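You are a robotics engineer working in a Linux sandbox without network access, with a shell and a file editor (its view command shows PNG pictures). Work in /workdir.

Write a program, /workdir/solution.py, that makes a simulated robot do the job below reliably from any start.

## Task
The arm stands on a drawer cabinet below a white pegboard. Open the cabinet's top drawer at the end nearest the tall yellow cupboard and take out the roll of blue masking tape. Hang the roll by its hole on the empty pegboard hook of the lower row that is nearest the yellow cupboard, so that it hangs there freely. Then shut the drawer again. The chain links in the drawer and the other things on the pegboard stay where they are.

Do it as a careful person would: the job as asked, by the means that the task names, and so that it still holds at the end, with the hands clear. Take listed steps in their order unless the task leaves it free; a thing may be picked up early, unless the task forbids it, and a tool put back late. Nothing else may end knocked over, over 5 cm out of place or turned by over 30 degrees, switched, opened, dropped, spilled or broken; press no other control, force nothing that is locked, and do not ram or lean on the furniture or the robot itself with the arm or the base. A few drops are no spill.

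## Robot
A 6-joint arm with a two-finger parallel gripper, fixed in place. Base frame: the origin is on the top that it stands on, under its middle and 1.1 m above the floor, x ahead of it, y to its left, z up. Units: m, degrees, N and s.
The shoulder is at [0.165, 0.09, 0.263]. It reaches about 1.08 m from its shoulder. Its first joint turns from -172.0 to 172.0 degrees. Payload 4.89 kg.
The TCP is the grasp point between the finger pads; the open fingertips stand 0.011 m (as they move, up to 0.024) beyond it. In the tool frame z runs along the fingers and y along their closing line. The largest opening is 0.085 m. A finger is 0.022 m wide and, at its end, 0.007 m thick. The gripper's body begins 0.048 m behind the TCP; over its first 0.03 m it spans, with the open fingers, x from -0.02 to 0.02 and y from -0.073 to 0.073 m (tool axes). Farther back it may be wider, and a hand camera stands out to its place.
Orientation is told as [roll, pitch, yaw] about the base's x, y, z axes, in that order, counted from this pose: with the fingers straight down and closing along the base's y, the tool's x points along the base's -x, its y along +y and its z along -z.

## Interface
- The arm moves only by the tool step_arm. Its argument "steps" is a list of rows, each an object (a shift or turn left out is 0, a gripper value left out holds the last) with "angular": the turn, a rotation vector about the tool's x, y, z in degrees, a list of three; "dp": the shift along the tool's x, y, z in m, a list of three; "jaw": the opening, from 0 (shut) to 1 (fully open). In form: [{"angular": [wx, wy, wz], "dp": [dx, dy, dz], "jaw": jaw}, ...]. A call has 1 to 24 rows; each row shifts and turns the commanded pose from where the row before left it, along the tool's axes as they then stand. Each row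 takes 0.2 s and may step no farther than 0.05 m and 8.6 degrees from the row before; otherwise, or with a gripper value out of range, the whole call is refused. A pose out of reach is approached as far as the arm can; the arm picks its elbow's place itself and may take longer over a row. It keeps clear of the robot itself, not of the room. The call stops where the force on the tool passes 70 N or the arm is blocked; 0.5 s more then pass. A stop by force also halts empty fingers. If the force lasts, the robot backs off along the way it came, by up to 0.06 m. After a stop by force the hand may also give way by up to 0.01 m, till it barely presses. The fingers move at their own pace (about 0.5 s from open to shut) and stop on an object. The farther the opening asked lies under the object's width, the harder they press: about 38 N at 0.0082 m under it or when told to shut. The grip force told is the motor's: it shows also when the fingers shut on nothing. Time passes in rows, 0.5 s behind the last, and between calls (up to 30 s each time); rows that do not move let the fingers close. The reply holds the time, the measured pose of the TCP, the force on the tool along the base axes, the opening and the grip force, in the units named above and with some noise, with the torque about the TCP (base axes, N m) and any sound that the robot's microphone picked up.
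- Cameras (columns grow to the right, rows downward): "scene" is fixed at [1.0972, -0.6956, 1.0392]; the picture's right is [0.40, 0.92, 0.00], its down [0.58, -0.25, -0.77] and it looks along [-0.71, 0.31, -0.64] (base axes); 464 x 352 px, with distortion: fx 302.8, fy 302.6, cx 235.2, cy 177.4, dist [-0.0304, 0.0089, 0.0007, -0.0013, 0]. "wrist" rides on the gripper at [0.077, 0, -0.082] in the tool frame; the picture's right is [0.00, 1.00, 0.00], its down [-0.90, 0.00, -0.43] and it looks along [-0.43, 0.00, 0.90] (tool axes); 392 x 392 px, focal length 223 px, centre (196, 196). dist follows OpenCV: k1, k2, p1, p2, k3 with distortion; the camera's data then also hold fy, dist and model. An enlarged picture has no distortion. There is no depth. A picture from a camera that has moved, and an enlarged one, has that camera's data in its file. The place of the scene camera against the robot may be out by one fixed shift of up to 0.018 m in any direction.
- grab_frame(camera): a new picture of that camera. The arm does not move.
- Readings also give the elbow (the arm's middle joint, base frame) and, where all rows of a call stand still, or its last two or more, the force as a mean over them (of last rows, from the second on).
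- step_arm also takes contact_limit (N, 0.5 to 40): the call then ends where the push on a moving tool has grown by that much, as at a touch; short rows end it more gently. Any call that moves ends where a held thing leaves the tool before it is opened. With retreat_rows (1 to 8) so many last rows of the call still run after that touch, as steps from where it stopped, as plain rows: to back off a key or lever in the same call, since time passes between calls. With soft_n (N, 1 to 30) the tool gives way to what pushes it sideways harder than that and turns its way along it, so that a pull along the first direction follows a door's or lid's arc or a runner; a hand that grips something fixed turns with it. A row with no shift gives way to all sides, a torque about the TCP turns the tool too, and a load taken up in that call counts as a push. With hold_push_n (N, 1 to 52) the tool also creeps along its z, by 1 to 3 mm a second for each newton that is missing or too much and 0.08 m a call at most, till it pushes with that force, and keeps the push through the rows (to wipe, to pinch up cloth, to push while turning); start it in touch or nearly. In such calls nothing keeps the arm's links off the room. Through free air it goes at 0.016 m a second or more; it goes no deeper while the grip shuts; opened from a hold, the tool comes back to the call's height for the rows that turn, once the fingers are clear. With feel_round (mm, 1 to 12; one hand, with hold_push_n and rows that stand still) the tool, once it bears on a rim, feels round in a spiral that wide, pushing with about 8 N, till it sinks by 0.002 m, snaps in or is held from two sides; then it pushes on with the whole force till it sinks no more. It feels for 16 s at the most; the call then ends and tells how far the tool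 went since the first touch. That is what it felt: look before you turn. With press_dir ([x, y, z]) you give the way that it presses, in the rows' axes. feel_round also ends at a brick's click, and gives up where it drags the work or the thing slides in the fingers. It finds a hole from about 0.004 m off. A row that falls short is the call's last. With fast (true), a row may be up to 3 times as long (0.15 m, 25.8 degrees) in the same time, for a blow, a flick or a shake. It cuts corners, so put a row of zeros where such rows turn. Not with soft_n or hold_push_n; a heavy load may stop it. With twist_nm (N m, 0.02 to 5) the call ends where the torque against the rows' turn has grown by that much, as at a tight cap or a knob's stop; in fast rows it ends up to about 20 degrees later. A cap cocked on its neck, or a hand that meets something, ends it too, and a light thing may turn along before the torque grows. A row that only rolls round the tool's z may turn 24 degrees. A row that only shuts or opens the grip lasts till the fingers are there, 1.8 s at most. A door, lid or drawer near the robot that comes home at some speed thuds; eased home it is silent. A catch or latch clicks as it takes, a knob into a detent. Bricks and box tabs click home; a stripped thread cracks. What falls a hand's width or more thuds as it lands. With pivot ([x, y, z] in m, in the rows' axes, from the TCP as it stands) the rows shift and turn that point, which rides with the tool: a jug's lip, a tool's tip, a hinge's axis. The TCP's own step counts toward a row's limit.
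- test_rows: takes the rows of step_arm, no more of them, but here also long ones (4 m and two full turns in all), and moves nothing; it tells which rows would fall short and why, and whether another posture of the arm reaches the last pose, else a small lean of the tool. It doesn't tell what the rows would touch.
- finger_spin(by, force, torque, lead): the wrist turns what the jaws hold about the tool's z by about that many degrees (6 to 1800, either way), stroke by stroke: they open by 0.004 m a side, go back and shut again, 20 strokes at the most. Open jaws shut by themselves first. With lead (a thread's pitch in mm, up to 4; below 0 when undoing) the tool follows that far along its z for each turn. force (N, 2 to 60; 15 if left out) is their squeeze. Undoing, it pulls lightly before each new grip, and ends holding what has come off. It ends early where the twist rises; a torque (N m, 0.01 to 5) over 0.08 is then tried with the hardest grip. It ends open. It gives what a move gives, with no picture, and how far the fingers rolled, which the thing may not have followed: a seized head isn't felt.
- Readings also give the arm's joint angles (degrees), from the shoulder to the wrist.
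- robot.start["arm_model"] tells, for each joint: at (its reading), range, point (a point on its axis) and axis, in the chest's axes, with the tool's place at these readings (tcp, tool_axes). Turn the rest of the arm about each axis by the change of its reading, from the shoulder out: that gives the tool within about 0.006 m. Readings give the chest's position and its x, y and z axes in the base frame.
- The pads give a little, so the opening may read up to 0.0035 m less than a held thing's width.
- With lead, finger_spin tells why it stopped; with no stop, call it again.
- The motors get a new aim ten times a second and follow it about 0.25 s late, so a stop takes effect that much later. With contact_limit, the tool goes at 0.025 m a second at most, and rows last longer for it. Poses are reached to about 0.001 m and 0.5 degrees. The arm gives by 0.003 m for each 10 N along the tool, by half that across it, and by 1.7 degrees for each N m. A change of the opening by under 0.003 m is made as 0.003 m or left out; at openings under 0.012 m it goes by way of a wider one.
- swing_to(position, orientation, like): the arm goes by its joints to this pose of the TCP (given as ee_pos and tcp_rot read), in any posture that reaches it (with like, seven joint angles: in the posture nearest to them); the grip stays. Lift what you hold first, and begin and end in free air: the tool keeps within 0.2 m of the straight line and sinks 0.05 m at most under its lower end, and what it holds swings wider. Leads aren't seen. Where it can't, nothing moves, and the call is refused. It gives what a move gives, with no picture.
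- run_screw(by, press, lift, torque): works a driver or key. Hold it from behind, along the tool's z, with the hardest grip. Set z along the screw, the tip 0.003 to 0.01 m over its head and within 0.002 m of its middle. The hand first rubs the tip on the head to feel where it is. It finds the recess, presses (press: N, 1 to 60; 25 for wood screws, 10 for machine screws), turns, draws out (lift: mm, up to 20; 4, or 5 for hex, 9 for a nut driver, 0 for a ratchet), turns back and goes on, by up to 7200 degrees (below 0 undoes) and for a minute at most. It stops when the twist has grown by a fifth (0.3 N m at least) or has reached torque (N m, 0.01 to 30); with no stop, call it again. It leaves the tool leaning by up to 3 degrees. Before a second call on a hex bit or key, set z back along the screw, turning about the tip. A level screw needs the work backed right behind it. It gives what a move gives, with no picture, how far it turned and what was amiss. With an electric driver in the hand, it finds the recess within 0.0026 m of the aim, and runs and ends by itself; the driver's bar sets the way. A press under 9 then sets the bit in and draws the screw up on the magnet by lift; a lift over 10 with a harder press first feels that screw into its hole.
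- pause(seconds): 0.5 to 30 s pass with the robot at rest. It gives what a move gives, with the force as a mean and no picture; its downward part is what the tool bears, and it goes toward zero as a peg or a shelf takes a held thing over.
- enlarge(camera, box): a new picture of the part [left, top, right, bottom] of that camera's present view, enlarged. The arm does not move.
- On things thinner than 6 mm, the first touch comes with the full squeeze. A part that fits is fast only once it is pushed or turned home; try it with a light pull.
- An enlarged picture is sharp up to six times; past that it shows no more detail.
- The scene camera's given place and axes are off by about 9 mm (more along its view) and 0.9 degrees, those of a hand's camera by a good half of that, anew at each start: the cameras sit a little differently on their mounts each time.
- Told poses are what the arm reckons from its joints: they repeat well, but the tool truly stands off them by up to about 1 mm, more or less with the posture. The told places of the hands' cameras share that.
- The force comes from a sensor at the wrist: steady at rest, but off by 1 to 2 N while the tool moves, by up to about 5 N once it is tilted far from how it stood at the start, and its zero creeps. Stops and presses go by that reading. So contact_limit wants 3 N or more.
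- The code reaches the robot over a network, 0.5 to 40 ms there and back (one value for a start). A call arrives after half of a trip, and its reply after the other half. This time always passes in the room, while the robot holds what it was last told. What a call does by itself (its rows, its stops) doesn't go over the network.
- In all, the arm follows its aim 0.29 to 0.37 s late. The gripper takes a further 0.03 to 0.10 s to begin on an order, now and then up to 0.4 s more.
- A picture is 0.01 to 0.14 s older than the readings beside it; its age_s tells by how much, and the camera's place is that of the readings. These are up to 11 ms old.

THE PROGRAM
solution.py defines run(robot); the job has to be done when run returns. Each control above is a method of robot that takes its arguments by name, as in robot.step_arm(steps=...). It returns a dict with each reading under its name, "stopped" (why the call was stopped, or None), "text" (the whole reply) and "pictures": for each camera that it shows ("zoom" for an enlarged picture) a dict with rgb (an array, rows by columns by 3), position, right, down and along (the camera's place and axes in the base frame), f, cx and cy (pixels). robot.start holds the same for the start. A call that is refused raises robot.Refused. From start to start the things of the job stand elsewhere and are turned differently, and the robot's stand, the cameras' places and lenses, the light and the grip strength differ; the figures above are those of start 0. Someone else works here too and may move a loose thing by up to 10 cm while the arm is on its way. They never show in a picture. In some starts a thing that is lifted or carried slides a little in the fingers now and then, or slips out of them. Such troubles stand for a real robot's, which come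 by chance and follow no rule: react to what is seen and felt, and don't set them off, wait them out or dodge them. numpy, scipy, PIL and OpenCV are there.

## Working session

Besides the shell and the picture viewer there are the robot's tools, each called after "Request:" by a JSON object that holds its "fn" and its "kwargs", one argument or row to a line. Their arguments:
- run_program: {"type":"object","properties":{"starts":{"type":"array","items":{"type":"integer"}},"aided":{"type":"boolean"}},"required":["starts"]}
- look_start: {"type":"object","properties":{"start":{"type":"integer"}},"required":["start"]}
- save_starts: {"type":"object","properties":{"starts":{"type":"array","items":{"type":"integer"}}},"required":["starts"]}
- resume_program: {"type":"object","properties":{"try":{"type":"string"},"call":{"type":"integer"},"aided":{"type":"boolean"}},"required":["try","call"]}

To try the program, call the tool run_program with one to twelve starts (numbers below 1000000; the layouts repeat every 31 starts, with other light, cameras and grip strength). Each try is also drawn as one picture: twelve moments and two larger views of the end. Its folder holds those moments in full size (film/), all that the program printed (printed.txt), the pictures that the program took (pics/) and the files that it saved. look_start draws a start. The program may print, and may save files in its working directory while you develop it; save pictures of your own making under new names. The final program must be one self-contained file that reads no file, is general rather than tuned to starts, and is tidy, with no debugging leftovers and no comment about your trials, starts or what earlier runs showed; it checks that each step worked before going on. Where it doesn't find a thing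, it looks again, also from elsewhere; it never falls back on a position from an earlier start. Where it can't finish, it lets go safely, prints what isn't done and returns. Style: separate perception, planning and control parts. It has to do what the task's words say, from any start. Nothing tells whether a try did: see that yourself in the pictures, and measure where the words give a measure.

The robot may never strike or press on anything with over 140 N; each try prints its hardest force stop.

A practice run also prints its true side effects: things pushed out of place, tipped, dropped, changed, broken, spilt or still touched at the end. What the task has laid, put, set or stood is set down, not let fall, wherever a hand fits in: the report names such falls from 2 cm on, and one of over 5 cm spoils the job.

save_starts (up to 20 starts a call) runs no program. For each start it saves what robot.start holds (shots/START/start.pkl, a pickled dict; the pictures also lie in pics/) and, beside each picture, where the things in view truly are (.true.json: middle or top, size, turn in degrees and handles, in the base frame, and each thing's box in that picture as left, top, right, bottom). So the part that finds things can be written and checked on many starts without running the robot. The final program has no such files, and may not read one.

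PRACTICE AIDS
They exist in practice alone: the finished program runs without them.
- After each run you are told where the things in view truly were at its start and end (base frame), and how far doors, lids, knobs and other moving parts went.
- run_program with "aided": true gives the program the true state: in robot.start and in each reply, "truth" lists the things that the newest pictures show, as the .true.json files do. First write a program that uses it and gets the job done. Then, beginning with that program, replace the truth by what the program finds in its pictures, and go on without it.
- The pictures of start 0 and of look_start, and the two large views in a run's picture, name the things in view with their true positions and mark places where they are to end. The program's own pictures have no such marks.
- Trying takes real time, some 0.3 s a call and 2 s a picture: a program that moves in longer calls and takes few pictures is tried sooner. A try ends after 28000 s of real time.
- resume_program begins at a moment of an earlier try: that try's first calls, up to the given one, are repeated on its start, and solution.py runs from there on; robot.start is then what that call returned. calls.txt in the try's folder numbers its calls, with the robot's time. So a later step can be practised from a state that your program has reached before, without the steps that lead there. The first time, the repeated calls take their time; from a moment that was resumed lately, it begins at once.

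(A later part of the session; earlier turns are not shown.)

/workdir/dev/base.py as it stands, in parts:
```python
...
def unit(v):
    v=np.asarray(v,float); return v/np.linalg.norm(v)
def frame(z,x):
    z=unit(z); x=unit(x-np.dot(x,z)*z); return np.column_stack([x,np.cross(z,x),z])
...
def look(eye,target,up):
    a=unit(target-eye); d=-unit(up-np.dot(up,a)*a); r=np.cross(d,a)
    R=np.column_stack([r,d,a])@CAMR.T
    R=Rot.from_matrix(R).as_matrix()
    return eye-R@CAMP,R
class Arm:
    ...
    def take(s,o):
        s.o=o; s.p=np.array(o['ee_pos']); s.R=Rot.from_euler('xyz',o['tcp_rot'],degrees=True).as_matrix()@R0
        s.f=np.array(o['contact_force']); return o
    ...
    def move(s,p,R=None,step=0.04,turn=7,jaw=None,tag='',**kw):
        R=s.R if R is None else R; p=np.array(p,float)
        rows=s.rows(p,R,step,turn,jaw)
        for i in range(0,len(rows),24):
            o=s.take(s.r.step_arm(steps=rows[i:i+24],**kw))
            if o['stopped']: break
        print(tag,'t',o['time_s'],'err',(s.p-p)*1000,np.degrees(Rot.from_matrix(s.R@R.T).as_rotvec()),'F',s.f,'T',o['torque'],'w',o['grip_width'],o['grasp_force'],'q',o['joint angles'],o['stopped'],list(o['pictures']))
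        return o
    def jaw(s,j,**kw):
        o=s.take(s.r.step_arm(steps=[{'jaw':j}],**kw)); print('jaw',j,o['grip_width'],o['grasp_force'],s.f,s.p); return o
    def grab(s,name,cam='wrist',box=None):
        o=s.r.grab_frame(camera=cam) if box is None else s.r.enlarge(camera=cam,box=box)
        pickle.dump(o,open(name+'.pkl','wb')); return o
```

View /workdir/tmp/m.png

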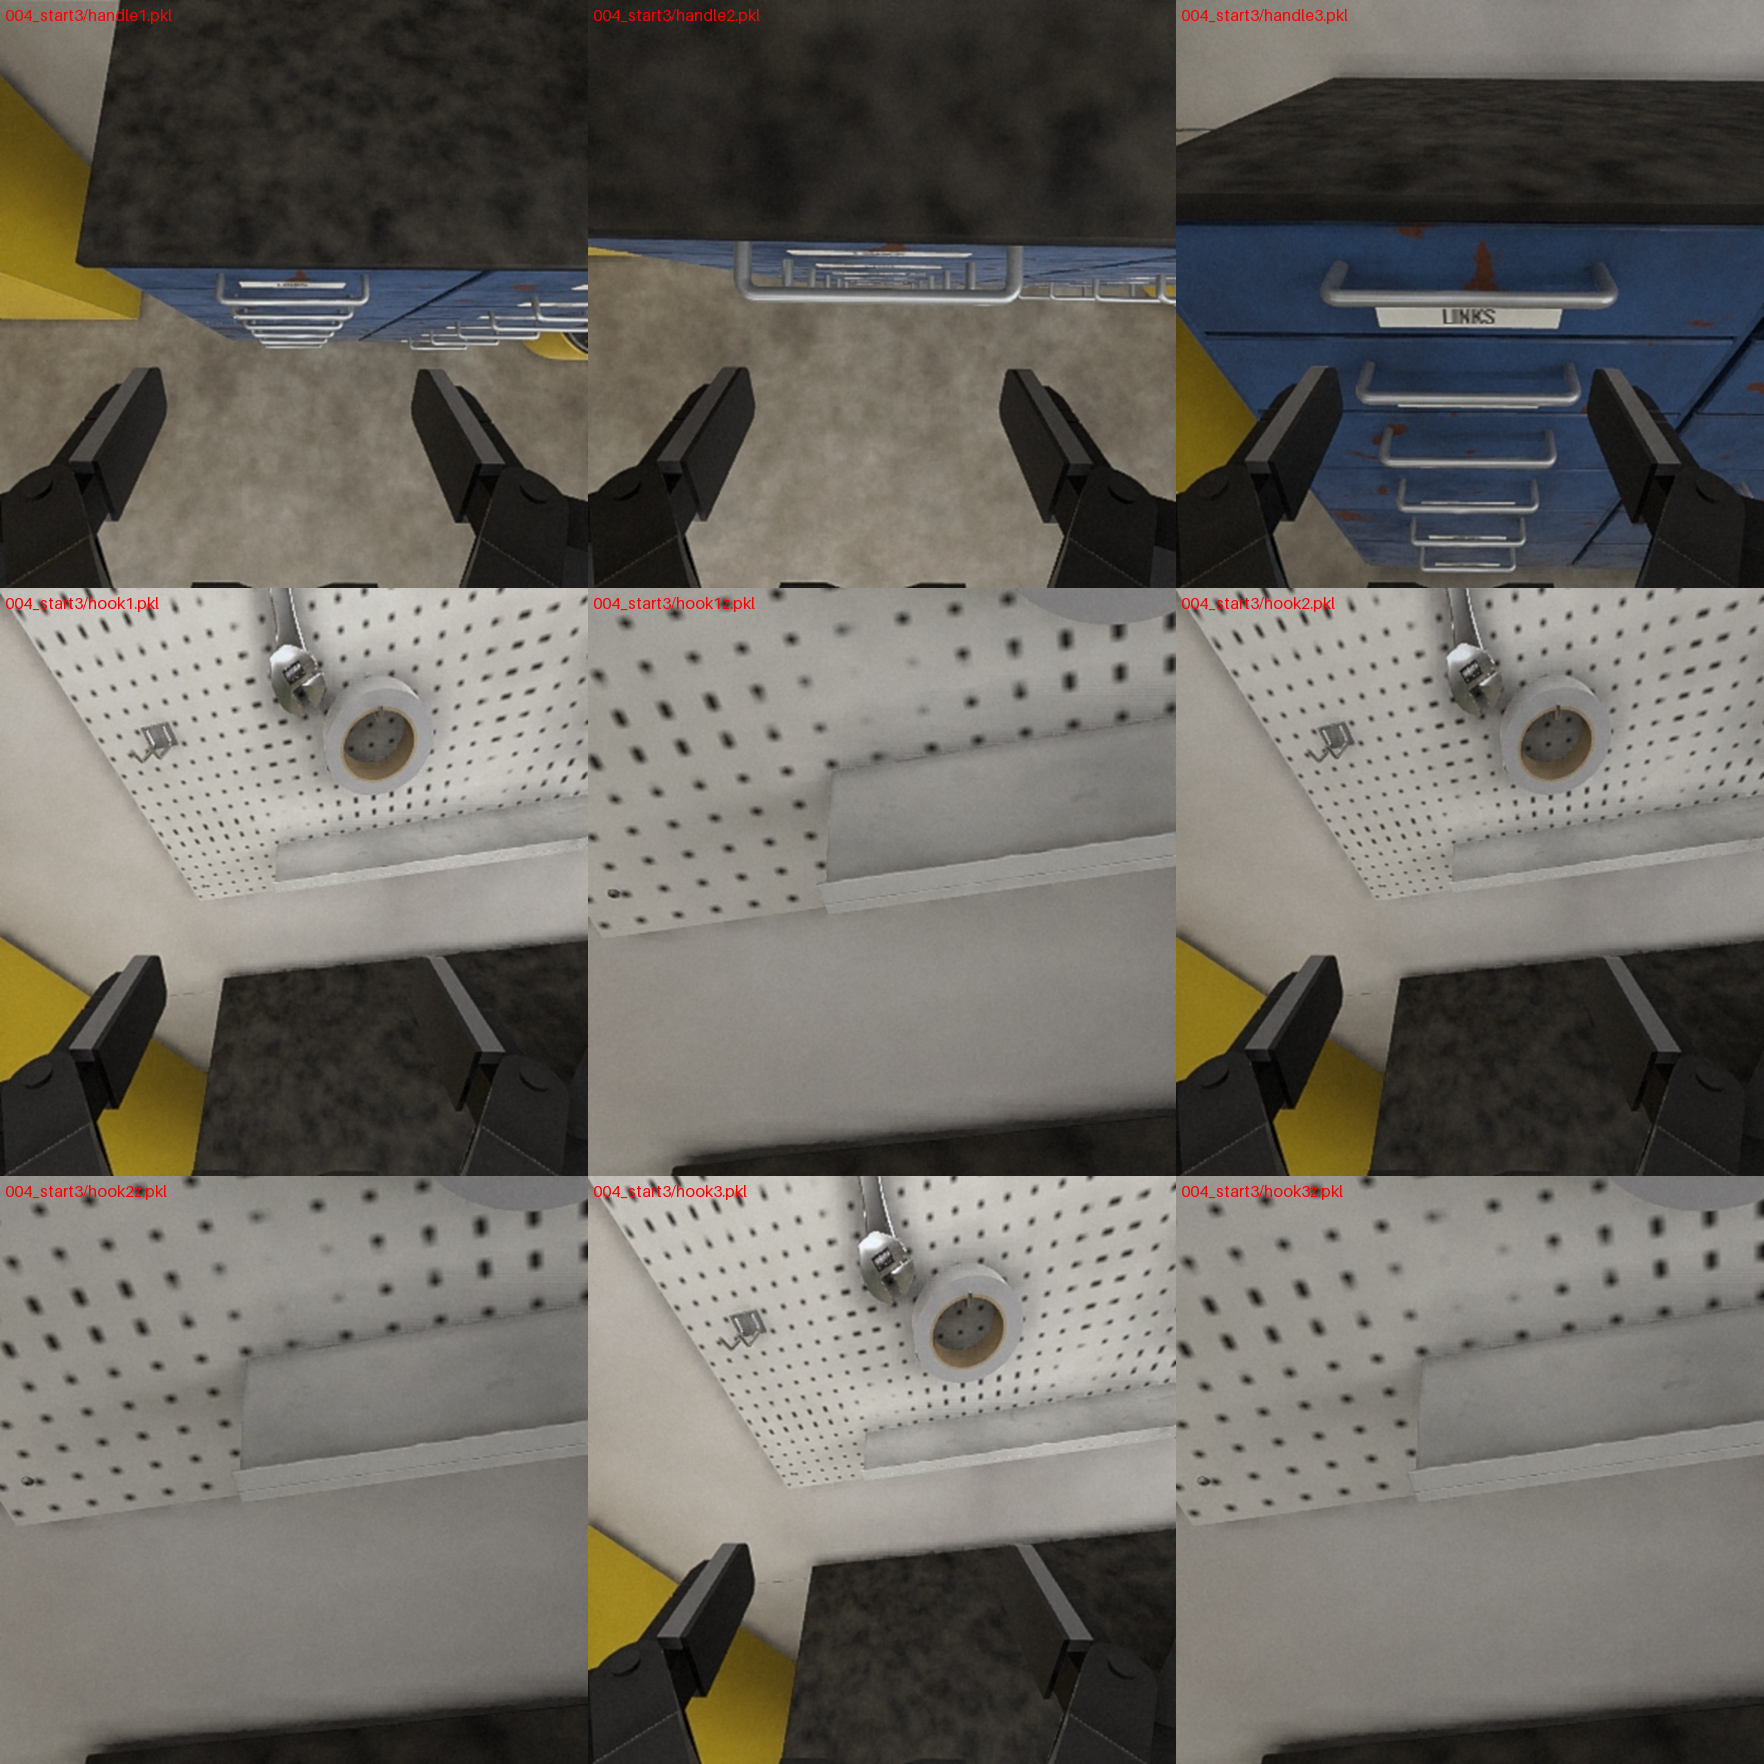

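View /workdir/runs/004_start3/film.png

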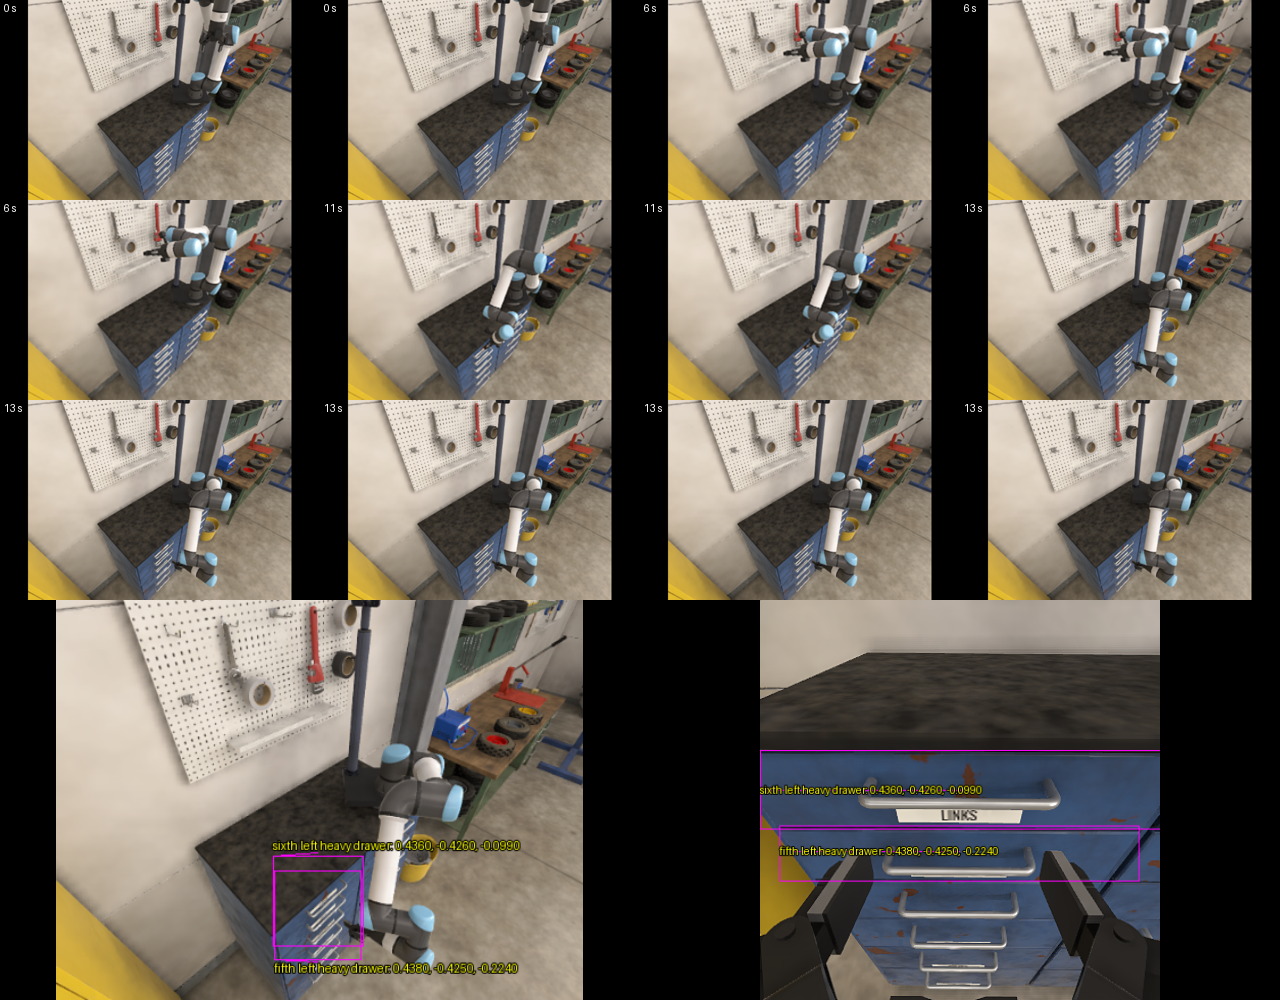

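```bash
cd /workdir; cat >> dev/base.py <<'E'
class Kin:
    def __init__(s,start):
        m=start['arm_model']; k=[0,1,3,4,5,6]; c=np.array(start['chest position'])
        s.at=np.array(m['at'])[k]; s.rng=np.array(m['range'])[k]; s.pt=np.array(m['point'])[k]+c; s.ax=np.array([unit(m['axis'][i]) for i in k])
        s.tcp=np.array(m['tcp'])+c; s.R=Rot.from_matrix(np.array(m['tool_axes']).T).as_matrix()
    def fk(s,q,full=False):
        R=np.eye(3); t=np.zeros(3); P=[];A=[]
        for p,a,d in zip(s.pt,s.ax,np.radians(q-s.at)):
            P.append(R@p+t);A.append(R@a)
            Q=cv2.Rodrigues(a*d)[0]; t=t+R@(p-Q@p); R=R@Q
        if full: return R@s.tcp+t,R@s.R,np.array(P),np.array(A)
        return R@s.tcp+t,R@s.R
    def ik(s,p,R,q):
        q=np.array(q,float)
        for i in range(100):
            p1,R1,P,A=s.fk(q,True)
            e=np.r_[p-p1,0.3*Rot.from_matrix(R@R1.T).as_rotvec()]
            if np.linalg.norm(e)<1e-5: return q
            J=np.vstack([np.cross(A,p1-P).T,0.3*A.T])
            d=np.degrees(np.linalg.solve(J.T@J+1e-5*np.eye(6),J.T@e)); q+=d*min(1,10/np.abs(d).max())
        return None
def q6(o): return np.array(o['joint angles'])[[0,1,3,4,5,6]]
def jrows(K,q0,q1,jaw=None):
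    n=1
    while True:
        P=[K.fk(q0+(q1-q0)*i/n) for i in range(n+1)]
        rows=[{'dp':(a[1].T@(b[0]-a[0])).tolist(),'angular':np.degrees(Rot.from_matrix(a[1].T@b[1]).as_rotvec()).tolist()} for a,b in zip(P,P[1:])]
        if all(np.linalg.norm(r['dp'])<0.045 and np.linalg.norm(r['angular'])<8 for r in rows) and np.abs(q1-q0).max()/n<10: break
        n+=1
    if jaw is not None: rows[0]['jaw']=jaw
    return rows
def jmove(a,K,p,R,seed,jaw=None,tag=''):
    q=K.ik(p,R,seed); print(tag,'ik',q)
    rows=jrows(K,q6(a.o),q,jaw)
    for i in range(0,len(rows),24):
        o=a.take(a.r.step_arm(steps=rows[i:i+24]))
        if o['stopped'] or 'short' in o['text']: print(o['text'])
    print(' jerr',(a.p-p)*1000,q6(o)-q)
    return a.move(p,R,tag=tag)
E
cat > tmp/k1.py <<'E'
exec(open('dev/base.py').read())
st=pickle.load(open('shots/3/start.pkl','rb')); K=Kin(st)
print(K.fk(np.array([-13.5, 71.5, 58.7, 66.7, 145.8, -22.4])))
n=unit([1,1,0]); u=unit([1,-1,0])
def show(name,p,R,seed):
    q=K.ik(p,R,seed)
    if q is None: print(name,None); return
    _,_,P,A=K.fk(q,True)
    print(name,q.round(0),'elbow',np.array([P[2]@u,P[2]@n,P[2][2]]).round(2),'w1',np.array([P[3]@u,P[3]@n,P[3][2]]).round(2))
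for hu,hn in [(0.61,0.1945),(0.66,0.144),(0.66,0.1945)]:
    h=hu*u+hn*n-0.06*Z; k=h+0.108*u-0.5365*n+0.682*Z
    print('--')
    for pitch in [0,15,30]:
      for yaw in [0,15,30]:
        for d in [-0.05,0.06]:
            z=-n*np.cos(np.radians(yaw))+u*np.sin(np.radians(yaw)); z=z*np.cos(np.radians(pitch))-Z*np.sin(np.radians(pitch))
            show(f'hook p{pitch} y{yaw} d{d}',k+d*n-0.045*u-0.02*Z,frame(z,Z),[-60,30,60,170,150,0])
    for tilt in [0,30,45,60]:
        for d in [0,0.2,0.35]:
            z=-Z*np.cos(np.radians(tilt))-n*np.sin(np.radians(tilt))
            show(f'handle t{tilt} d{d}',h+d*n,frame(z,u),[-30,40,80,120,110,-200])
E
python3 tmp/k1.py
```

```text
(array([ 0.6525, -0.2104, -0.0055]), array([[-0.1769, -0.7095, -0.6822],
       [-0.1778,  0.7047, -0.6869],
       [ 0.968 , -0.0002, -0.2508]]))
--
hook p0 y0 d-0.05 [ -74.   39.   65.  194.  151. -180.] elbow [ 0.28 -0.08  0.6 ] w1 [ 0.61 -0.26  0.5 ]
hook p0 y0 d0.06 [ -65.   35.   71.  196.  160. -180.] elbow [ 0.28 -0.03  0.61] w1 [ 0.63 -0.16  0.5 ]
hook p0 y15 d-0.05 [ -77.   31.   78.  199.  133. -180.] elbow [ 0.23 -0.07  0.63] w1 [ 0.54 -0.27  0.5 ]
hook p0 y15 d0.06 [ -68.   27.   84.  201.  142. -180.] elbow [ 0.22 -0.03  0.64] w1 [ 0.56 -0.17  0.5 ]
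hook p0 y30 d-0.05 [ -83.   25.   87.  202.  112. -180.] elbow [ 0.19 -0.06  0.65] w1 [ 0.47 -0.28  0.5 ]
hook p0 y30 d0.06 [ -73.   20.   94.  204.  122. -180.] elbow [ 0.18 -0.02  0.66] w1 [ 0.49 -0.18  0.5 ]
hook p15 y0 d-0.05 [ -74.   30.   68.  159.  147. -155.] elbow [ 0.23 -0.06  0.63] w1 [ 0.57 -0.25  0.58]
hook p15 y0 d0.06 [ -65.   24.   75.  152.  155. -145.] elbow [ 0.21 -0.01  0.65] w1 [ 0.57 -0.15  0.59]
hook p15 y15 d-0.05 [ -78.   24.   78.  172.  130. -167.] elbow [ 0.19 -0.05  0.65] w1 [ 0.52 -0.25  0.57]
hook p15 y15 d0.06 [ -68.   19.   84.  170.  139. -162.] elbow [ 0.18 -0.01  0.66] w1 [ 0.53 -0.16  0.57]
hook p15 y30 d-0.05 [ -83.   19.   85.  178.  111. -174.] elbow [ 0.16 -0.04  0.66] w1 [ 0.46 -0.27  0.57]
hook p15 y30 d0.06 [ -73.   14.   92.  178.  121. -171.] elbow [0.14 0.   0.68] w1 [ 0.47 -0.18  0.57]
hook p30 y0 d-0.05 [ -76.   26.   62.  130.  138. -140.] elbow [ 0.21 -0.05  0.64] w1 [ 0.54 -0.25  0.66]
hook p30 y0 d0.06 [ -67.   21.   68.  122.  143. -129.] elbow [ 0.19 -0.01  0.66] w1 [ 0.55 -0.16  0.67]
hook p30 y15 d-0.05 [ -79.   21.   71.  145.  124. -157.] elbow [ 0.17 -0.04  0.66] w1 [ 0.5  -0.26  0.64]
hook p30 y15 d0.06 [ -70.   16.   78.  142.  131. -149.] elbow [ 0.15 -0.    0.67] w1 [ 0.5  -0.17  0.65]
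hook p30 y30 d-0.05 [ -84.   17.   78.  153.  108. -169.] elbow [ 0.14 -0.03  0.67] w1 [ 0.45 -0.28  0.64]
hook p30 y30 d0.06 [ -74.   11.   85.  152.  116. -164.] elbow [0.12 0.01 0.68] w1 [ 0.46 -0.18  0.64]
handle t0 d0 [ -43.   49.  108.  157.   90. -178.] elbow [0.36 0.06 0.54] w1 [0.51 0.06 0.18]
handle t0 d0.2 [ -25.   54.   94.  148.   90. -160.] elbow [0.36 0.17 0.51] w1 [0.56 0.24 0.18]
handle t0 d0.35 [ -14.   62.   74.  136.   90. -149.] elbow [0.36 0.24 0.46] w1 [0.59 0.38 0.18]
handle t30 d0 [ -32.   54.  100.  146.  119. -165.] elbow [0.37 0.13 0.51] w1 [0.54 0.17 0.16]
handle t30 d0.2 [ -16.   61.   78.  123.  116. -147.] elbow [0.36 0.23 0.47] w1 [0.59 0.36 0.18]
handle t30 d0.35 [  -6.   72.   49.  102.  113. -137.] elbow [0.36 0.3  0.39] w1 [0.62 0.51 0.18]
handle t45 d0 [ -27.   58.   94.  135.  132. -156.] elbow [0.38 0.16 0.49] w1 [0.56 0.22 0.14]
handle t45 d0.2 [ -12.   67.   67.  106.  127. -138.] elbow [0.37 0.26 0.43] w1 [0.6  0.41 0.16]
handle t45 d0.35 [  -4.   84.   28.   78.  122. -129.] elbow [0.36 0.33 0.31] w1 [0.63 0.57 0.17]
handle t60 d0 [ -24.   63.   87.  118.  144. -142.] elbow [0.39 0.19 0.45] w1 [0.58 0.26 0.11]
handle t60 d0.2 [ -10.   75.   54.   84.  135. -125.] elbow [0.37 0.28 0.38] w1 [0.62 0.46 0.13]
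handle t60 d0.35 None
--
hook p0 y0 d-0.05 [ -75.   49.   47.  186.  150. -180.] elbow [ 0.32 -0.11  0.54] w1 [ 0.66 -0.31  0.5 ]
hook p0 y0 d0.06 [ -67.   44.   56.  190.  158. -180.] elbow [ 0.32 -0.06  0.57] w1 [ 0.68 -0.21  0.5 ]
hook p0 y15 d-0.05 [ -79.   40.   63.  193.  131. -180.] elbow [ 0.27 -0.1   0.59] w1 [ 0.59 -0.31  0.5 ]
hook p0 y15 d0.06 [ -70.   35.   71.  196.  140. -180.] elbow [ 0.27 -0.05  0.61] w1 [ 0.61 -0.21  0.5 ]
hook p0 y30 d-0.05 [ -84.   33.   74.  197.  111. -180.] elbow [ 0.23 -0.1   0.62] w1 [ 0.52 -0.33  0.5 ]
hook p0 y30 d0.06 [ -75.   28.   82.  200.  120. -180.] elbow [ 0.22 -0.05  0.64] w1 [ 0.54 -0.23  0.5 ]
hook p15 y0 d-0.05 [ -76.   40.   51.  154.  146. -157.] elbow [ 0.28 -0.09  0.59] w1 [ 0.62 -0.29  0.58]
hook p15 y0 d0.06 [ -68.   34.   62.  150.  153. -148.] elbow [ 0.26 -0.04  0.62] w1 [ 0.62 -0.19  0.58]
hook p15 y15 d-0.05 [ -79.   34.   63.  167.  129. -167.] elbow [ 0.24 -0.08  0.62] w1 [ 0.56 -0.3   0.57]
hook p15 y15 d0.06 [ -71.   28.   72.  167.  137. -163.] elbow [ 0.22 -0.04  0.64] w1 [ 0.57 -0.2   0.57]
hook p15 y30 d-0.05 [ -84.   28.   72.  174.  110. -174.] elbow [ 0.2  -0.08  0.64] w1 [ 0.5  -0.32  0.57]
hook p15 y30 d0.06 [ -75.   22.   80.  176.  119. -172.] elbow [ 0.19 -0.03  0.66] w1 [ 0.52 -0.23  0.57]
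hook p30 y0 d-0.05 [ -78.   38.   44.  125.  137. -142.] elbow [ 0.27 -0.09  0.6 ] w1 [ 0.59 -0.3   0.65]
hook p30 y0 d0.06 [ -70.   31.   54.  121.  142. -133.] elbow [ 0.24 -0.04  0.63] w1 [ 0.6  -0.2   0.66]
hook p30 y15 d-0.05 [ -81.   32.   56.  141.  123. -158.] elbow [ 0.23 -0.08  0.63] w1 [ 0.55 -0.31  0.64]
hook p30 y15 d0.06 [ -72.   25.   65.  140.  130. -151.] elbow [ 0.2  -0.03  0.65] w1 [ 0.55 -0.21  0.65]
hook p30 y30 d-0.05 [ -85.   27.   64.  149.  108. -170.] elbow [ 0.19 -0.08  0.64] w1 [ 0.5  -0.33  0.64]
hook p30 y30 d0.06 [ -76.   20.   73.  150.  115. -165.] elbow [ 0.17 -0.03  0.66] w1 [ 0.51 -0.23  0.64]
handle t0 d0 [ -48.   51.  101.  153.   90. -183.] elbow [0.37 0.03 0.53] w1 [0.55 0.02 0.18]
handle t0 d0.2 [ -30.   55.   90.  145.   90. -165.] elbow [0.38 0.14 0.5 ] w1 [0.6  0.2  0.18]
handle t0 d0.35 [ -19.   62.   73.  135.   90. -154.] elbow [0.38 0.21 0.46] w1 [0.63 0.34 0.18]
handle t30 d0 [ -37.   56.   95.  146.  120. -171.] elbow [0.39 0.1  0.5 ] w1 [0.58 0.13 0.16]
handle t30 d0.2 [ -21.   62.   76.  124.  117. -153.] elbow [0.38 0.2  0.46] w1 [0.62 0.31 0.17]
handle t30 d0.35 [ -11.   73.   50.  105.  115. -142.] elbow [0.38 0.27 0.39] w1 [0.65 0.46 0.18]
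handle t45 d0 [ -33.   60.   90.  138.  134. -163.] elbow [0.4  0.13 0.47] w1 [0.59 0.17 0.13]
handle t45 d0.2 [ -17.   68.   66.  109.  129. -144.] elbow [0.39 0.23 0.42] w1 [0.64 0.36 0.15]
handle t45 d0.35 [  -9.   82.   31.   83.  125. -134.] elbow [0.38 0.3  0.32] w1 [0.67 0.51 0.16]
handle t60 d0 [ -29.   65.   84.  124.  147. -151.] elbow [0.41 0.15 0.44] w1 [0.61 0.21 0.1 ]
handle t60 d0.2 [ -15.   75.   54.   88.  139. -131.] elbow [0.39 0.25 0.37] w1 [0.66 0.41 0.13]
handle t60 d0.35 None
--
hook p0 y0 d-0.05 [ -72.   46.   52.  188.  153. -180.] elbow [ 0.32 -0.09  0.56] w1 [ 0.67 -0.26  0.5 ]
hook p0 y0 d0.06 [ -63.   43.   58.  191.  162. -180.] elbow [ 0.32 -0.04  0.58] w1 [ 0.68 -0.16  0.5 ]
hook p0 y15 d-0.05 [ -75.   37.   68.  195.  135. -180.] elbow [ 0.27 -0.08  0.6 ] w1 [ 0.6  -0.27  0.5 ]
hook p0 y15 d0.06 [ -66.   34.   73.  197.  144. -180.] elbow [ 0.26 -0.03  0.62] w1 [ 0.62 -0.17  0.5 ]
hook p0 y30 d-0.05 [ -80.   31.   78.  199.  115. -180.] elbow [ 0.22 -0.08  0.63] w1 [ 0.53 -0.29  0.5 ]
hook p0 y30 d0.06 [ -70.   26.   85.  201.  125. -180.] elbow [ 0.22 -0.03  0.64] w1 [ 0.55 -0.19  0.5 ]
hook p15 y0 d-0.05 [ -72.   37.   57.  153.  149. -153.] elbow [ 0.27 -0.07  0.6 ] w1 [ 0.62 -0.25  0.58]
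hook p15 y0 d0.06 [ -64.   31.   65.  146.  156. -143.] elbow [ 0.25 -0.02  0.63] w1 [ 0.62 -0.15  0.59]
hook p15 y15 d-0.05 [ -75.   31.   68.  168.  133. -166.] elbow [ 0.23 -0.06  0.63] w1 [ 0.57 -0.26  0.57]
hook p15 y15 d0.06 [ -66.   26.   74.  166.  141. -161.] elbow [ 0.22 -0.02  0.64] w1 [ 0.58 -0.16  0.57]
hook p15 y30 d-0.05 [ -80.   25.   76.  175.  114. -173.] elbow [ 0.2  -0.06  0.65] w1 [ 0.51 -0.28  0.57]
hook p15 y30 d0.06 [ -71.   20.   83.  176.  123. -170.] elbow [ 0.18 -0.02  0.66] w1 [ 0.52 -0.18  0.57]
hook p30 y0 d-0.05 [ -74.   34.   50.  124.  139. -138.] elbow [ 0.25 -0.07  0.61] w1 [ 0.59 -0.26  0.66]
hook p30 y0 d0.06 [ -66.   28.   57.  117.  144. -127.] elbow [ 0.23 -0.02  0.64] w1 [ 0.6  -0.16  0.67]
hook p30 y15 d-0.05 [ -77.   28.   61.  141.  126. -155.] elbow [ 0.22 -0.06  0.64] w1 [ 0.55 -0.26  0.64]
hook p30 y15 d0.06 [ -68.   23.   68.  138.  133. -148.] elbow [ 0.2  -0.02  0.66] w1 [ 0.56 -0.17  0.65]
hook p30 y30 d-0.05 [ -81.   23.   69.  150.  111. -167.] elbow [ 0.18 -0.05  0.65] w1 [ 0.5  -0.28  0.64]
hook p30 y30 d0.06 [ -72.   18.   76.  149.  118. -162.] elbow [ 0.16 -0.01  0.67] w1 [ 0.51 -0.19  0.64]
handle t0 d0 [ -43.   52.  100.  151.   90. -178.] elbow [0.38 0.06 0.53] w1 [0.56 0.06 0.18]
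handle t0 d0.2 [ -26.   57.   85.  142.   90. -161.] elbow [0.38 0.16 0.49] w1 [0.61 0.24 0.18]
handle t0 d0.35 [ -16.   66.   65.  131.   90. -151.] elbow [0.38 0.24 0.44] w1 [0.64 0.38 0.18]
handle t30 d0 [ -33.   57.   91.  141.  119. -166.] elbow [0.39 0.13 0.5 ] w1 [0.59 0.17 0.16]
handle t30 d0.2 [ -17.   65.   69.  118.  116. -149.] elbow [0.38 0.23 0.44] w1 [0.63 0.36 0.18]
handle t30 d0.35 [  -9.   79.   36.   96.  114. -140.] elbow [0.37 0.3  0.35] w1 [0.66 0.51 0.18]
handle t45 d0 [ -28.   61.   85.  131.  133. -157.] elbow [0.4  0.16 0.47] w1 [0.6  0.22 0.14]
handle t45 d0.2 [ -14.   71.   57.  101.  127. -140.] elbow [0.38 0.25 0.4 ] w1 [0.65 0.41 0.16]
handle t45 d0.35 None
handle t60 d0 [ -25.   67.   78.  115.  145. -145.] elbow [0.41 0.18 0.43] w1 [0.62 0.26 0.11]
handle t60 d0.2 [ -12.   80.   42.   79.  137. -128.] elbow [0.39 0.28 0.34] w1 [0.67 0.46 0.13]
handle t60 d0.35 None
```

```bash
cd /workdir; cat > dev/vis.py <<'E'
from scipy.optimize import least_squares
class View:
    def __init__(s,pic,m=np.zeros(6)):
        s.pic=pic; s.rgb=pic['rgb']; s.f=pic['f']; s.c=np.array([pic['cx'],pic['cy']])-0.5
        R=np.column_stack([pic['right'],pic['down'],pic['along']])
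        s.p=pic['position']+R@m[:3]; s.R=R@Rot.from_rotvec(m[3:]).as_matrix()
    def proj(s,P):
        c=(P-s.p)@s.R; return s.c+s.f*c[...,:2]/np.maximum(c[...,2:],1e-3)
    def ray(s,px):
        px=np.asarray(px,float); d=np.concatenate([(px-s.c)/s.f,np.ones(px.shape[:-1]+(1,))],-1)@s.R.T
        return d/np.linalg.norm(d,axis=-1,keepdims=True)
    def hit(s,px,nrm=Z,d=0):
        r=s.ray(px); return s.p+r*((d-s.p@nrm)/(r@nrm))[...,None]
    def sample(s,P,img=None):
        px=s.proj(P).astype(np.float32); return cv2.remap(s.rgb if img is None else img,px[...,0],px[...,1],cv2.INTER_LINEAR)
def load(f,cam=None):
    o=pickle.load(open(f,'rb'))['pictures']; return o[cam] if cam else list(o.values())[-1]
n=unit([1,1,0]); u=unit([1,-1,0]); B=np.column_stack([u,n,Z])
E
cat > tmp/c1.py <<'E'
exec(open('dev/base.py').read());exec(open('dev/vis.py').read())
pics=[load('shots/3/start.pkl','wrist')]+[load(f'runs/004_start3/{k}.pkl') for k in ['handle1','handle2','hook1']]
U,N=np.meshgrid(np.arange(0.2,1.0,0.002),np.arange(-0.5,0.3,0.002))
P=U[...,None]*u+N[...,None]*n
ims=[View(p).sample(P) for p in pics]
cv2.imwrite('tmp/m.png',cv2.resize(np.clip(np.vstack([np.hstack(ims[:2]),np.hstack(ims[2:])])*2.5,0,255).astype(np.uint8)[...,::-1],None,fx=1.5,fy=1.5))
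E
python3 tmp/c1.py
```

```text
(no output)
```

View /workdir/tmp/m.png

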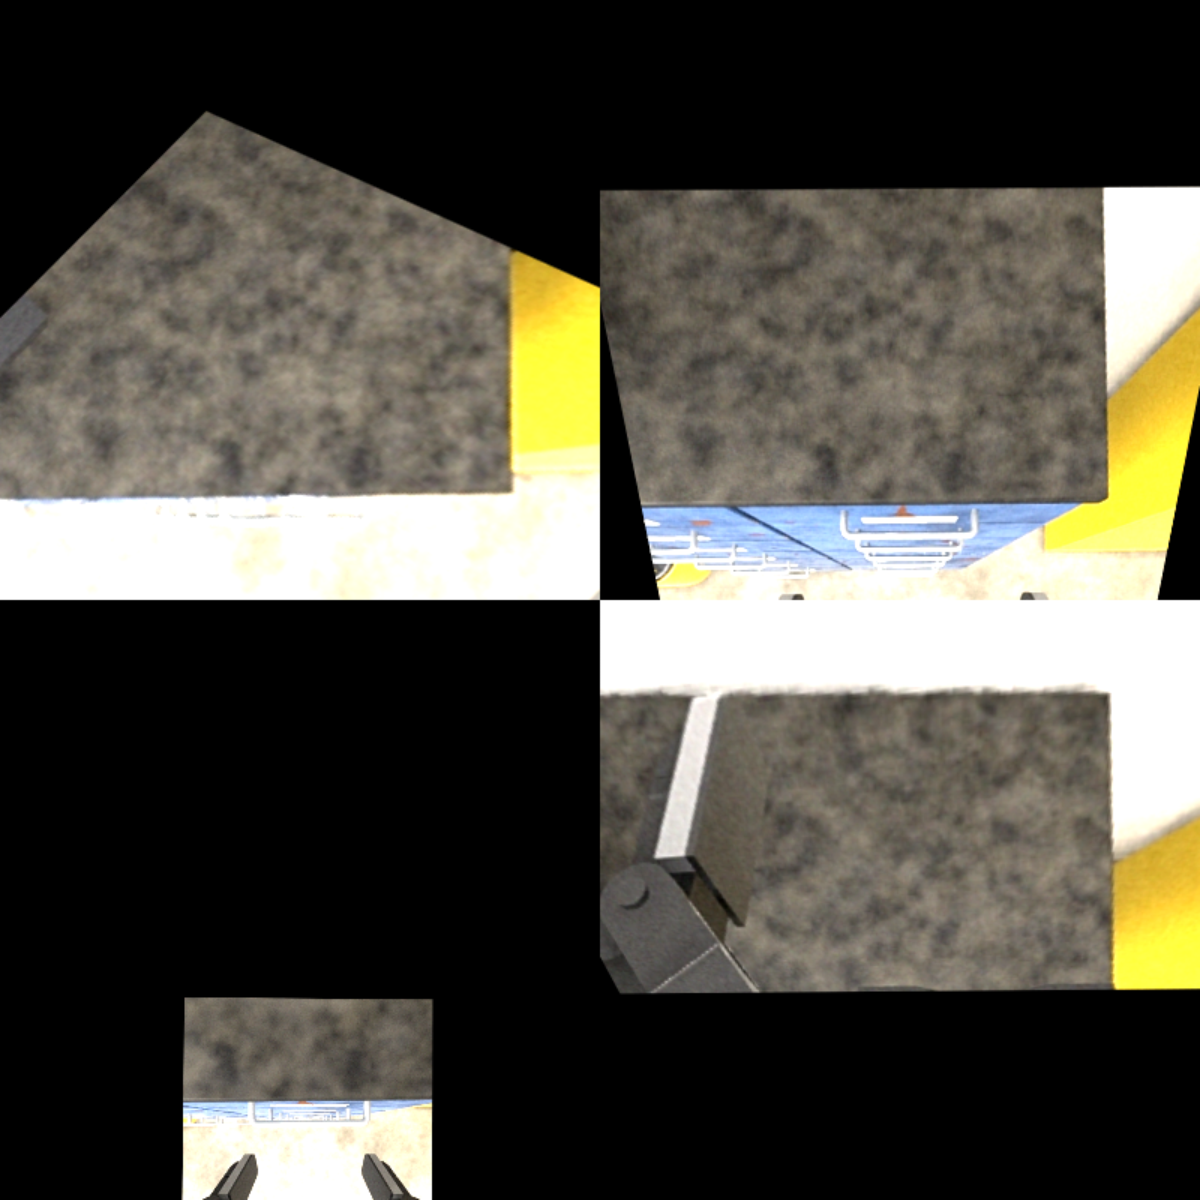

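```bash
cd /workdir; cat >> dev/vis.py <<'E'
def calibrate(pics,u0,u1,n0,n1,verbose=True,freez=False):
    res=0.002
    U,N=np.meshgrid(np.arange(u0,u1,res),np.arange(n0,n1,res)); P=U[...,None]*u+N[...,None]*n
    m=np.zeros(7)
    for it,S in enumerate([15,4,3]):
        V=[View(p,m[:6]) for p in pics]; O=[]
        for v in V:
            g=v.sample(P,cv2.cvtColor(v.rgb,cv2.COLOR_RGB2GRAY).astype(np.float32))
            px=v.proj(P); ok=(px[...,0]>2)&(px[...,0]<389)&(px[...,1]>2)&(px[...,1]<222)
            O.append((cv2.GaussianBlur(g,(0,0),1),ok))
        M=[];h=16
        for i in range(len(V)):
            for j in range(i):
                for y in range(h+S,U.shape[0]-h-S,h):
                    for x in range(h+S,U.shape[1]-h-S,h):
                        a=np.s_[y-h:y+h+1,x-h:x+h+1]; b=np.s_[y-h-S:y+h+S+1,x-h-S:x+h+S+1]
                        if not(O[i][1][a].all() and O[j][1][b].all()): continue
                        c=cv2.matchTemplate(O[j][0][b],O[i][0][a],cv2.TM_CCOEFF_NORMED)
                        _,mx,_,(cx,cy)=cv2.minMaxLoc(c)
                        if mx<0.75 or not(0<cx<2*S and 0<cy<2*S): continue
                        dx=cx-S+0.5*(c[cy,cx-1]-c[cy,cx+1])/(c[cy,cx-1]-2*mx+c[cy,cx+1]); dy=cy-S+0.5*(c[cy-1,cx]-c[cy+1,cx])/(c[cy-1,cx]-2*mx+c[cy+1,cx])
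                        M.append((i,j,*V[i].proj(P[y,x]),*V[j].proj(P[y,x]+res*(dx*u+dy*n))))
        M=np.array(M)
        def f(m):
            V=[View(p,m[:6]) for p in pics]; A=np.zeros((len(M),3));C=A.copy()
            for k,v in enumerate(V):
                A[M[:,0]==k]=v.hit(M[M[:,0]==k,2:4],Z,m[6]); C[M[:,1]==k]=v.hit(M[M[:,1]==k,4:6],Z,m[6])
            return np.r_[(A-C)[:,:2].ravel()/0.001,m/np.array([.005,.005,.008,.009,.009,.009,0.01 if freez else 1e-6])]
        r=least_squares(f,m,loss='soft_l1',x_scale=0.005); m=r.x
        if verbose: print(len(M),m[:3]*1000,np.degrees(m[3:6]),m[6]*1000,'med res',np.median(np.abs(r.fun)),'sd',np.sqrt(np.diag(np.linalg.inv(r.jac.T@r.jac)))*1000)
    return m[:6]
def tri(vs,pxs):
    A=np.zeros((3,3));b=np.zeros(3)
    for v,px in zip(vs,pxs):
        r=v.ray(px); Q=np.eye(3)-np.outer(r,r); A+=Q; b+=Q@v.p
    X=np.linalg.solve(A,b); return X,[v.proj(X)-px for v,px in zip(vs,pxs)]
E
cat > tmp/c1.py <<'E'
exec(open('dev/base.py').read());exec(open('dev/vis.py').read())
pics=[load('shots/3/start.pkl','wrist')]+[load(f'runs/004_start3/{k}.pkl') for k in ['handle1','handle2','hook1']]
m=calibrate(pics,0.28,0.86,-0.36,0.14,freez=True)
m=calibrate(pics,0.28,0.86,-0.36,0.14)
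V=[View(load(f'runs/004_start3/handle{k}.pkl'),m) for k in [1,2,3]]
X,e=tri(V,[np.array([293,303])/1.5-.5,np.array([878-588,295])/1.5-.5,np.array([1469-1176,298])/1.5-.5]); print(X@B,e)
X,e=tri(V,[np.array([217,300])/1.5-.5,np.array([734-588,288])/1.5-.5,np.array([1321-1176,294])/1.5-.5]); print(X@B,e)
X,e=tri(V,[np.array([239,281])/1.5-.5,np.array([787-588,249])/1.5-.5,np.array([1376-1176,307])/1.5-.5]); print('label',X@B,e)
print(V[2].hit(np.array([294,195])/1.5-.5)@B, V[2].hit(np.array([294,222])/1.5-.5,n,0.15)@B)
E
python3 tmp/c1.py
```

```text
112 [ 2.4273 -2.8277  3.5373] [ 0.4522  0.2523 -0.3463] -0.9416090945291543 med res 0.29392815222817337 sd [4.1379 1.5827 5.1877 2.2517 2.6325 2.6176 4.9052]
177 [ 2.8699 -3.6828  4.6357] [ 0.4607  0.1252 -0.3365] -2.348901420879546 med res 0.2838897903605919 sd [2.0924 0.9997 1.5065 1.5108 0.7542 1.97   1.8831]
168 [ 2.7818 -3.7236  4.9142] [ 0.4621  0.1194 -0.3319] -2.5778344132633784 med res 0.2554519091024776 sd [2.1249 1.0033 1.5835 1.5089 0.874  1.9683 1.933 ]
112 [ 3.137  -2.6973  2.5702] [ 0.4507  0.2585 -0.3461] -3.872856766686152e-08 med res 0.28891381916440473 sd [1.9406 1.4278 1.2356 2.2485 2.582  2.6175 0.001 ]
179 [ 5.3068 -2.7333  2.9187] [ 0.5561  0.1123 -0.4092] -4.794713015672442e-07 med res 0.25990494517103 sd [0.7132 0.6558 0.3719 0.6179 0.7114 1.6434 0.001 ]
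176 [ 5.4392 -2.7327  2.9303] [ 0.5634  0.1038 -0.414 ] -5.849832940039639e-07 med res 0.26061883356653937 sd [0.7304 0.6663 0.3842 0.6474 0.7533 1.6476 0.001 ]
[ 0.6056  0.1931 -0.059 ] [array([-0.2948, -0.8266]), array([0.9352, 1.2396]), array([-0.4235,  0.4377])]
[ 0.7098  0.1893 -0.0589] [array([-0.518 , -0.8533]), array([2.0122, 1.2608]), array([-0.9469,  0.0055])]
label [ 0.6868  0.1521 -0.1039] [array([0.3269, 0.3216]), array([-0.2987, -0.5738]), array([-0.3132, -0.0544])]
[0.605  0.1561 0.    ] [ 0.6049  0.15   -0.0229]
```

```bash
cd /workdir; cat > dev/e2.py <<'E'
def plan(h,k):
    n=unit([1,1,0]); u=unit([1,-1,0])
    c=h-0.25*n+0.06*Z
    return [
    ('board1',*look(k+0.30*n-0.22*u+0.22*Z,k-0.08*n-0.1*u+0.05*Z,Z),[-55,0,90,170,140,-160]),
    ('board2',*look(k+0.30*n-0.10*u+0.30*Z,k-0.08*n-0.1*u+0.05*Z,Z),[-55,0,90,170,140,-160]),
    ('hook1',*look(k+0.16*n-0.02*u+0.20*Z,k-0.04*n,Z),[-55,10,70,150,150,-140]),
    ('hook2',*look(k+0.18*n-0.16*u+0.02*Z,k-0.04*n,Z-1.0*u),[-55,10,90,190,140,-140]),
    ('hook3',*look(k+0.16*n-0.14*u+0.15*Z,k-0.04*n,Z-0.3*u),[-55,10,90,190,140,-140]),
    ('cal1',*look(c+0.45*Z+0.05*u,c+0.02*u,u+0.3*n),[-55,10,90,100,90,-180]),
    ('cal2',*look(c+0.35*Z+0.1*n,c+0.05*n,-n),[-55,10,90,100,90,-90]),
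    ('cal3',*look(c+0.4*Z-0.05*u,c-0.05*u,-u),[-55,10,90,100,90,0]),
    ('handle1',*look(h+0.12*n+0.2*Z,h,Z-n),[-25,40,90,100,120,-60]),
    ('handle2',*look(h+0.03*n+0.25*Z,h,-n),[-25,40,90,100,120,-60]),
    ]
def run(robot):
    a=Arm(robot); K=Kin(robot.start)
    T={t['name']:t for t in robot.start['truth']}
    h=np.array(T['sixth left heavy drawer']['handles'][0]); k=np.array(T['bottom left tool board hook']['top'])
    n=unit([1,1,0]); u=unit([1,-1,0])
    if a.p@n<h@n-0.25: a.move(a.p+n*(h@n-0.25-a.p@n))
    for name,p,R,seed in plan(h,k):
        jmove(a,K,p,R,seed,tag=name); a.grab(name)
        if name.startswith('hook'): a.grab(name+'z',box=[131,131,261,261])
    z=-Z*np.cos(np.radians(30))-n*np.sin(np.radians(30)); R=frame(z,-u)
    jmove(a,K,h-0.07*z,R,[-30,50,90,140,120,10],jaw=0.47)
    a.move(h,R,step=0.01,contact_limit=8); a.grab('grip0')
    a.jaw(0); a.grab('grip1')
    for d in [0.01,0.03,0.1,0.2,0.3,0.33]:
        a.move(h+d*n,R,step=0.015,tag=f'pull{d}')
    a.jaw(0.47); a.move(a.p-0.1*z,R)
    c=h+0.33*n-0.2*n-0.08*Z
    jmove(a,K,*look(c+0.45*Z+0.1*n,c+0.12*n,-n),[-25,40,90,100,120,-60]); o=a.grab('drawer1'); print(o['truth'])
    a.grab('scene',cam='scene')
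E
cat > tmp/k2.py <<'E'
exec(open('dev/base.py').read());exec(open('dev/e2.py').read())
st=pickle.load(open('shots/3/start.pkl','rb')); K=Kin(st)
n=unit([1,1,0]); u=unit([1,-1,0]);B=np.column_stack([u,n,Z])
for hu,hn in [(0.61,0.1945),(0.66,0.144),(0.66,0.1945)]:
    h=hu*u+hn*n-0.06*Z; k=h+0.108*u-0.5365*n+0.682*Z
    for name,p,R,seed in plan(h,k):
        q=K.ik(p,R,seed); print(name,(p@B).round(2),None if q is None else q.round())
E
python3 tmp/k2.py
```

```text
board1 [ 0.52 -0.12  0.77] [ -55.    1.   93.  189.  152. -185.]
board2 [ 0.62 -0.11  0.83] [ -50.   16.   53.  101.  171. -123.]
hook1 [ 0.7  -0.23  0.72] [ -62.   24.   54.  126.  151. -141.]
hook2 [ 0.64 -0.23  0.61] [ -66.   28.   91.  231.  137. -155.]
hook3 [ 0.63 -0.24  0.69] [ -69.    8.   91.  180.  128. -159.]
cal1 [ 0.62 -0.07  0.34] [ -76.    4.  107.  126.   73. -225.]
cal2 [0.61 0.06 0.24] [-43.  20. 104. 123. 124. -88.]
cal3 [ 0.59 -0.06  0.29] [-65.  25.  80.  80.  99. -18.]
handle1 [0.61 0.29 0.03] [-17.  56.  79. 100. 138. -47.]
handle2 [0.61 0.25 0.08] [-26.  40.  96. 125. 120. -68.]
board1 [ 0.57 -0.17  0.77] [ -60.    7.   86.  188.  147. -184.]
board2 [ 0.67 -0.16  0.83] [ -54.   25.   43.  118.  168. -140.]
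hook1 [ 0.75 -0.28  0.72] [ -64.   35.   38.  123.  149. -145.]
hook2 [ 0.69 -0.28  0.61] [ -69.   35.   80.  226.  135. -154.]
hook3 [ 0.68 -0.29  0.69] [ -72.   16.   81.  179.  125. -160.]
cal1 [ 0.67 -0.12  0.34] [ -78.   13.   97.  124.   73. -227.]
cal2 [0.66 0.01 0.24] [-48.  25.  97. 124. 124. -93.]
cal3 [ 0.64 -0.11  0.29] [-68.  33.  67.  76. 100. -21.]
handle1 [0.66 0.24 0.03] [-23.  57.  78. 105. 140. -54.]
handle2 [0.66 0.19 0.08] [-32.  43.  92. 127. 121. -75.]
board1 [ 0.57 -0.12  0.77] [ -54.    8.   85.  189.  154. -185.]
board2 [ 0.67 -0.11  0.83] [ -50.   24.   40.   95.  171. -120.]
hook1 [ 0.75 -0.23  0.72] [ -60.   33.   41.  119.  152. -139.]
hook2 [ 0.69 -0.23  0.61] [ -64.   34.   80.  228.  139. -156.]
hook3 [ 0.68 -0.24  0.69] [ -67.   15.   83.  179.  130. -159.]
cal1 [ 0.67 -0.07  0.34] [ -73.   11.  100.  126.   74. -222.]
cal2 [0.66 0.06 0.24] [-43.  26.  95. 120. 124. -88.]
cal3 [ 0.64 -0.06  0.29] [-64.  32.  69.  76.  98. -17.]
handle1 [0.66 0.29 0.03] [-19.  60.  70.  97. 139. -49.]
handle2 [0.66 0.25 0.08] [-28.  45.  87. 121. 121. -70.]
```

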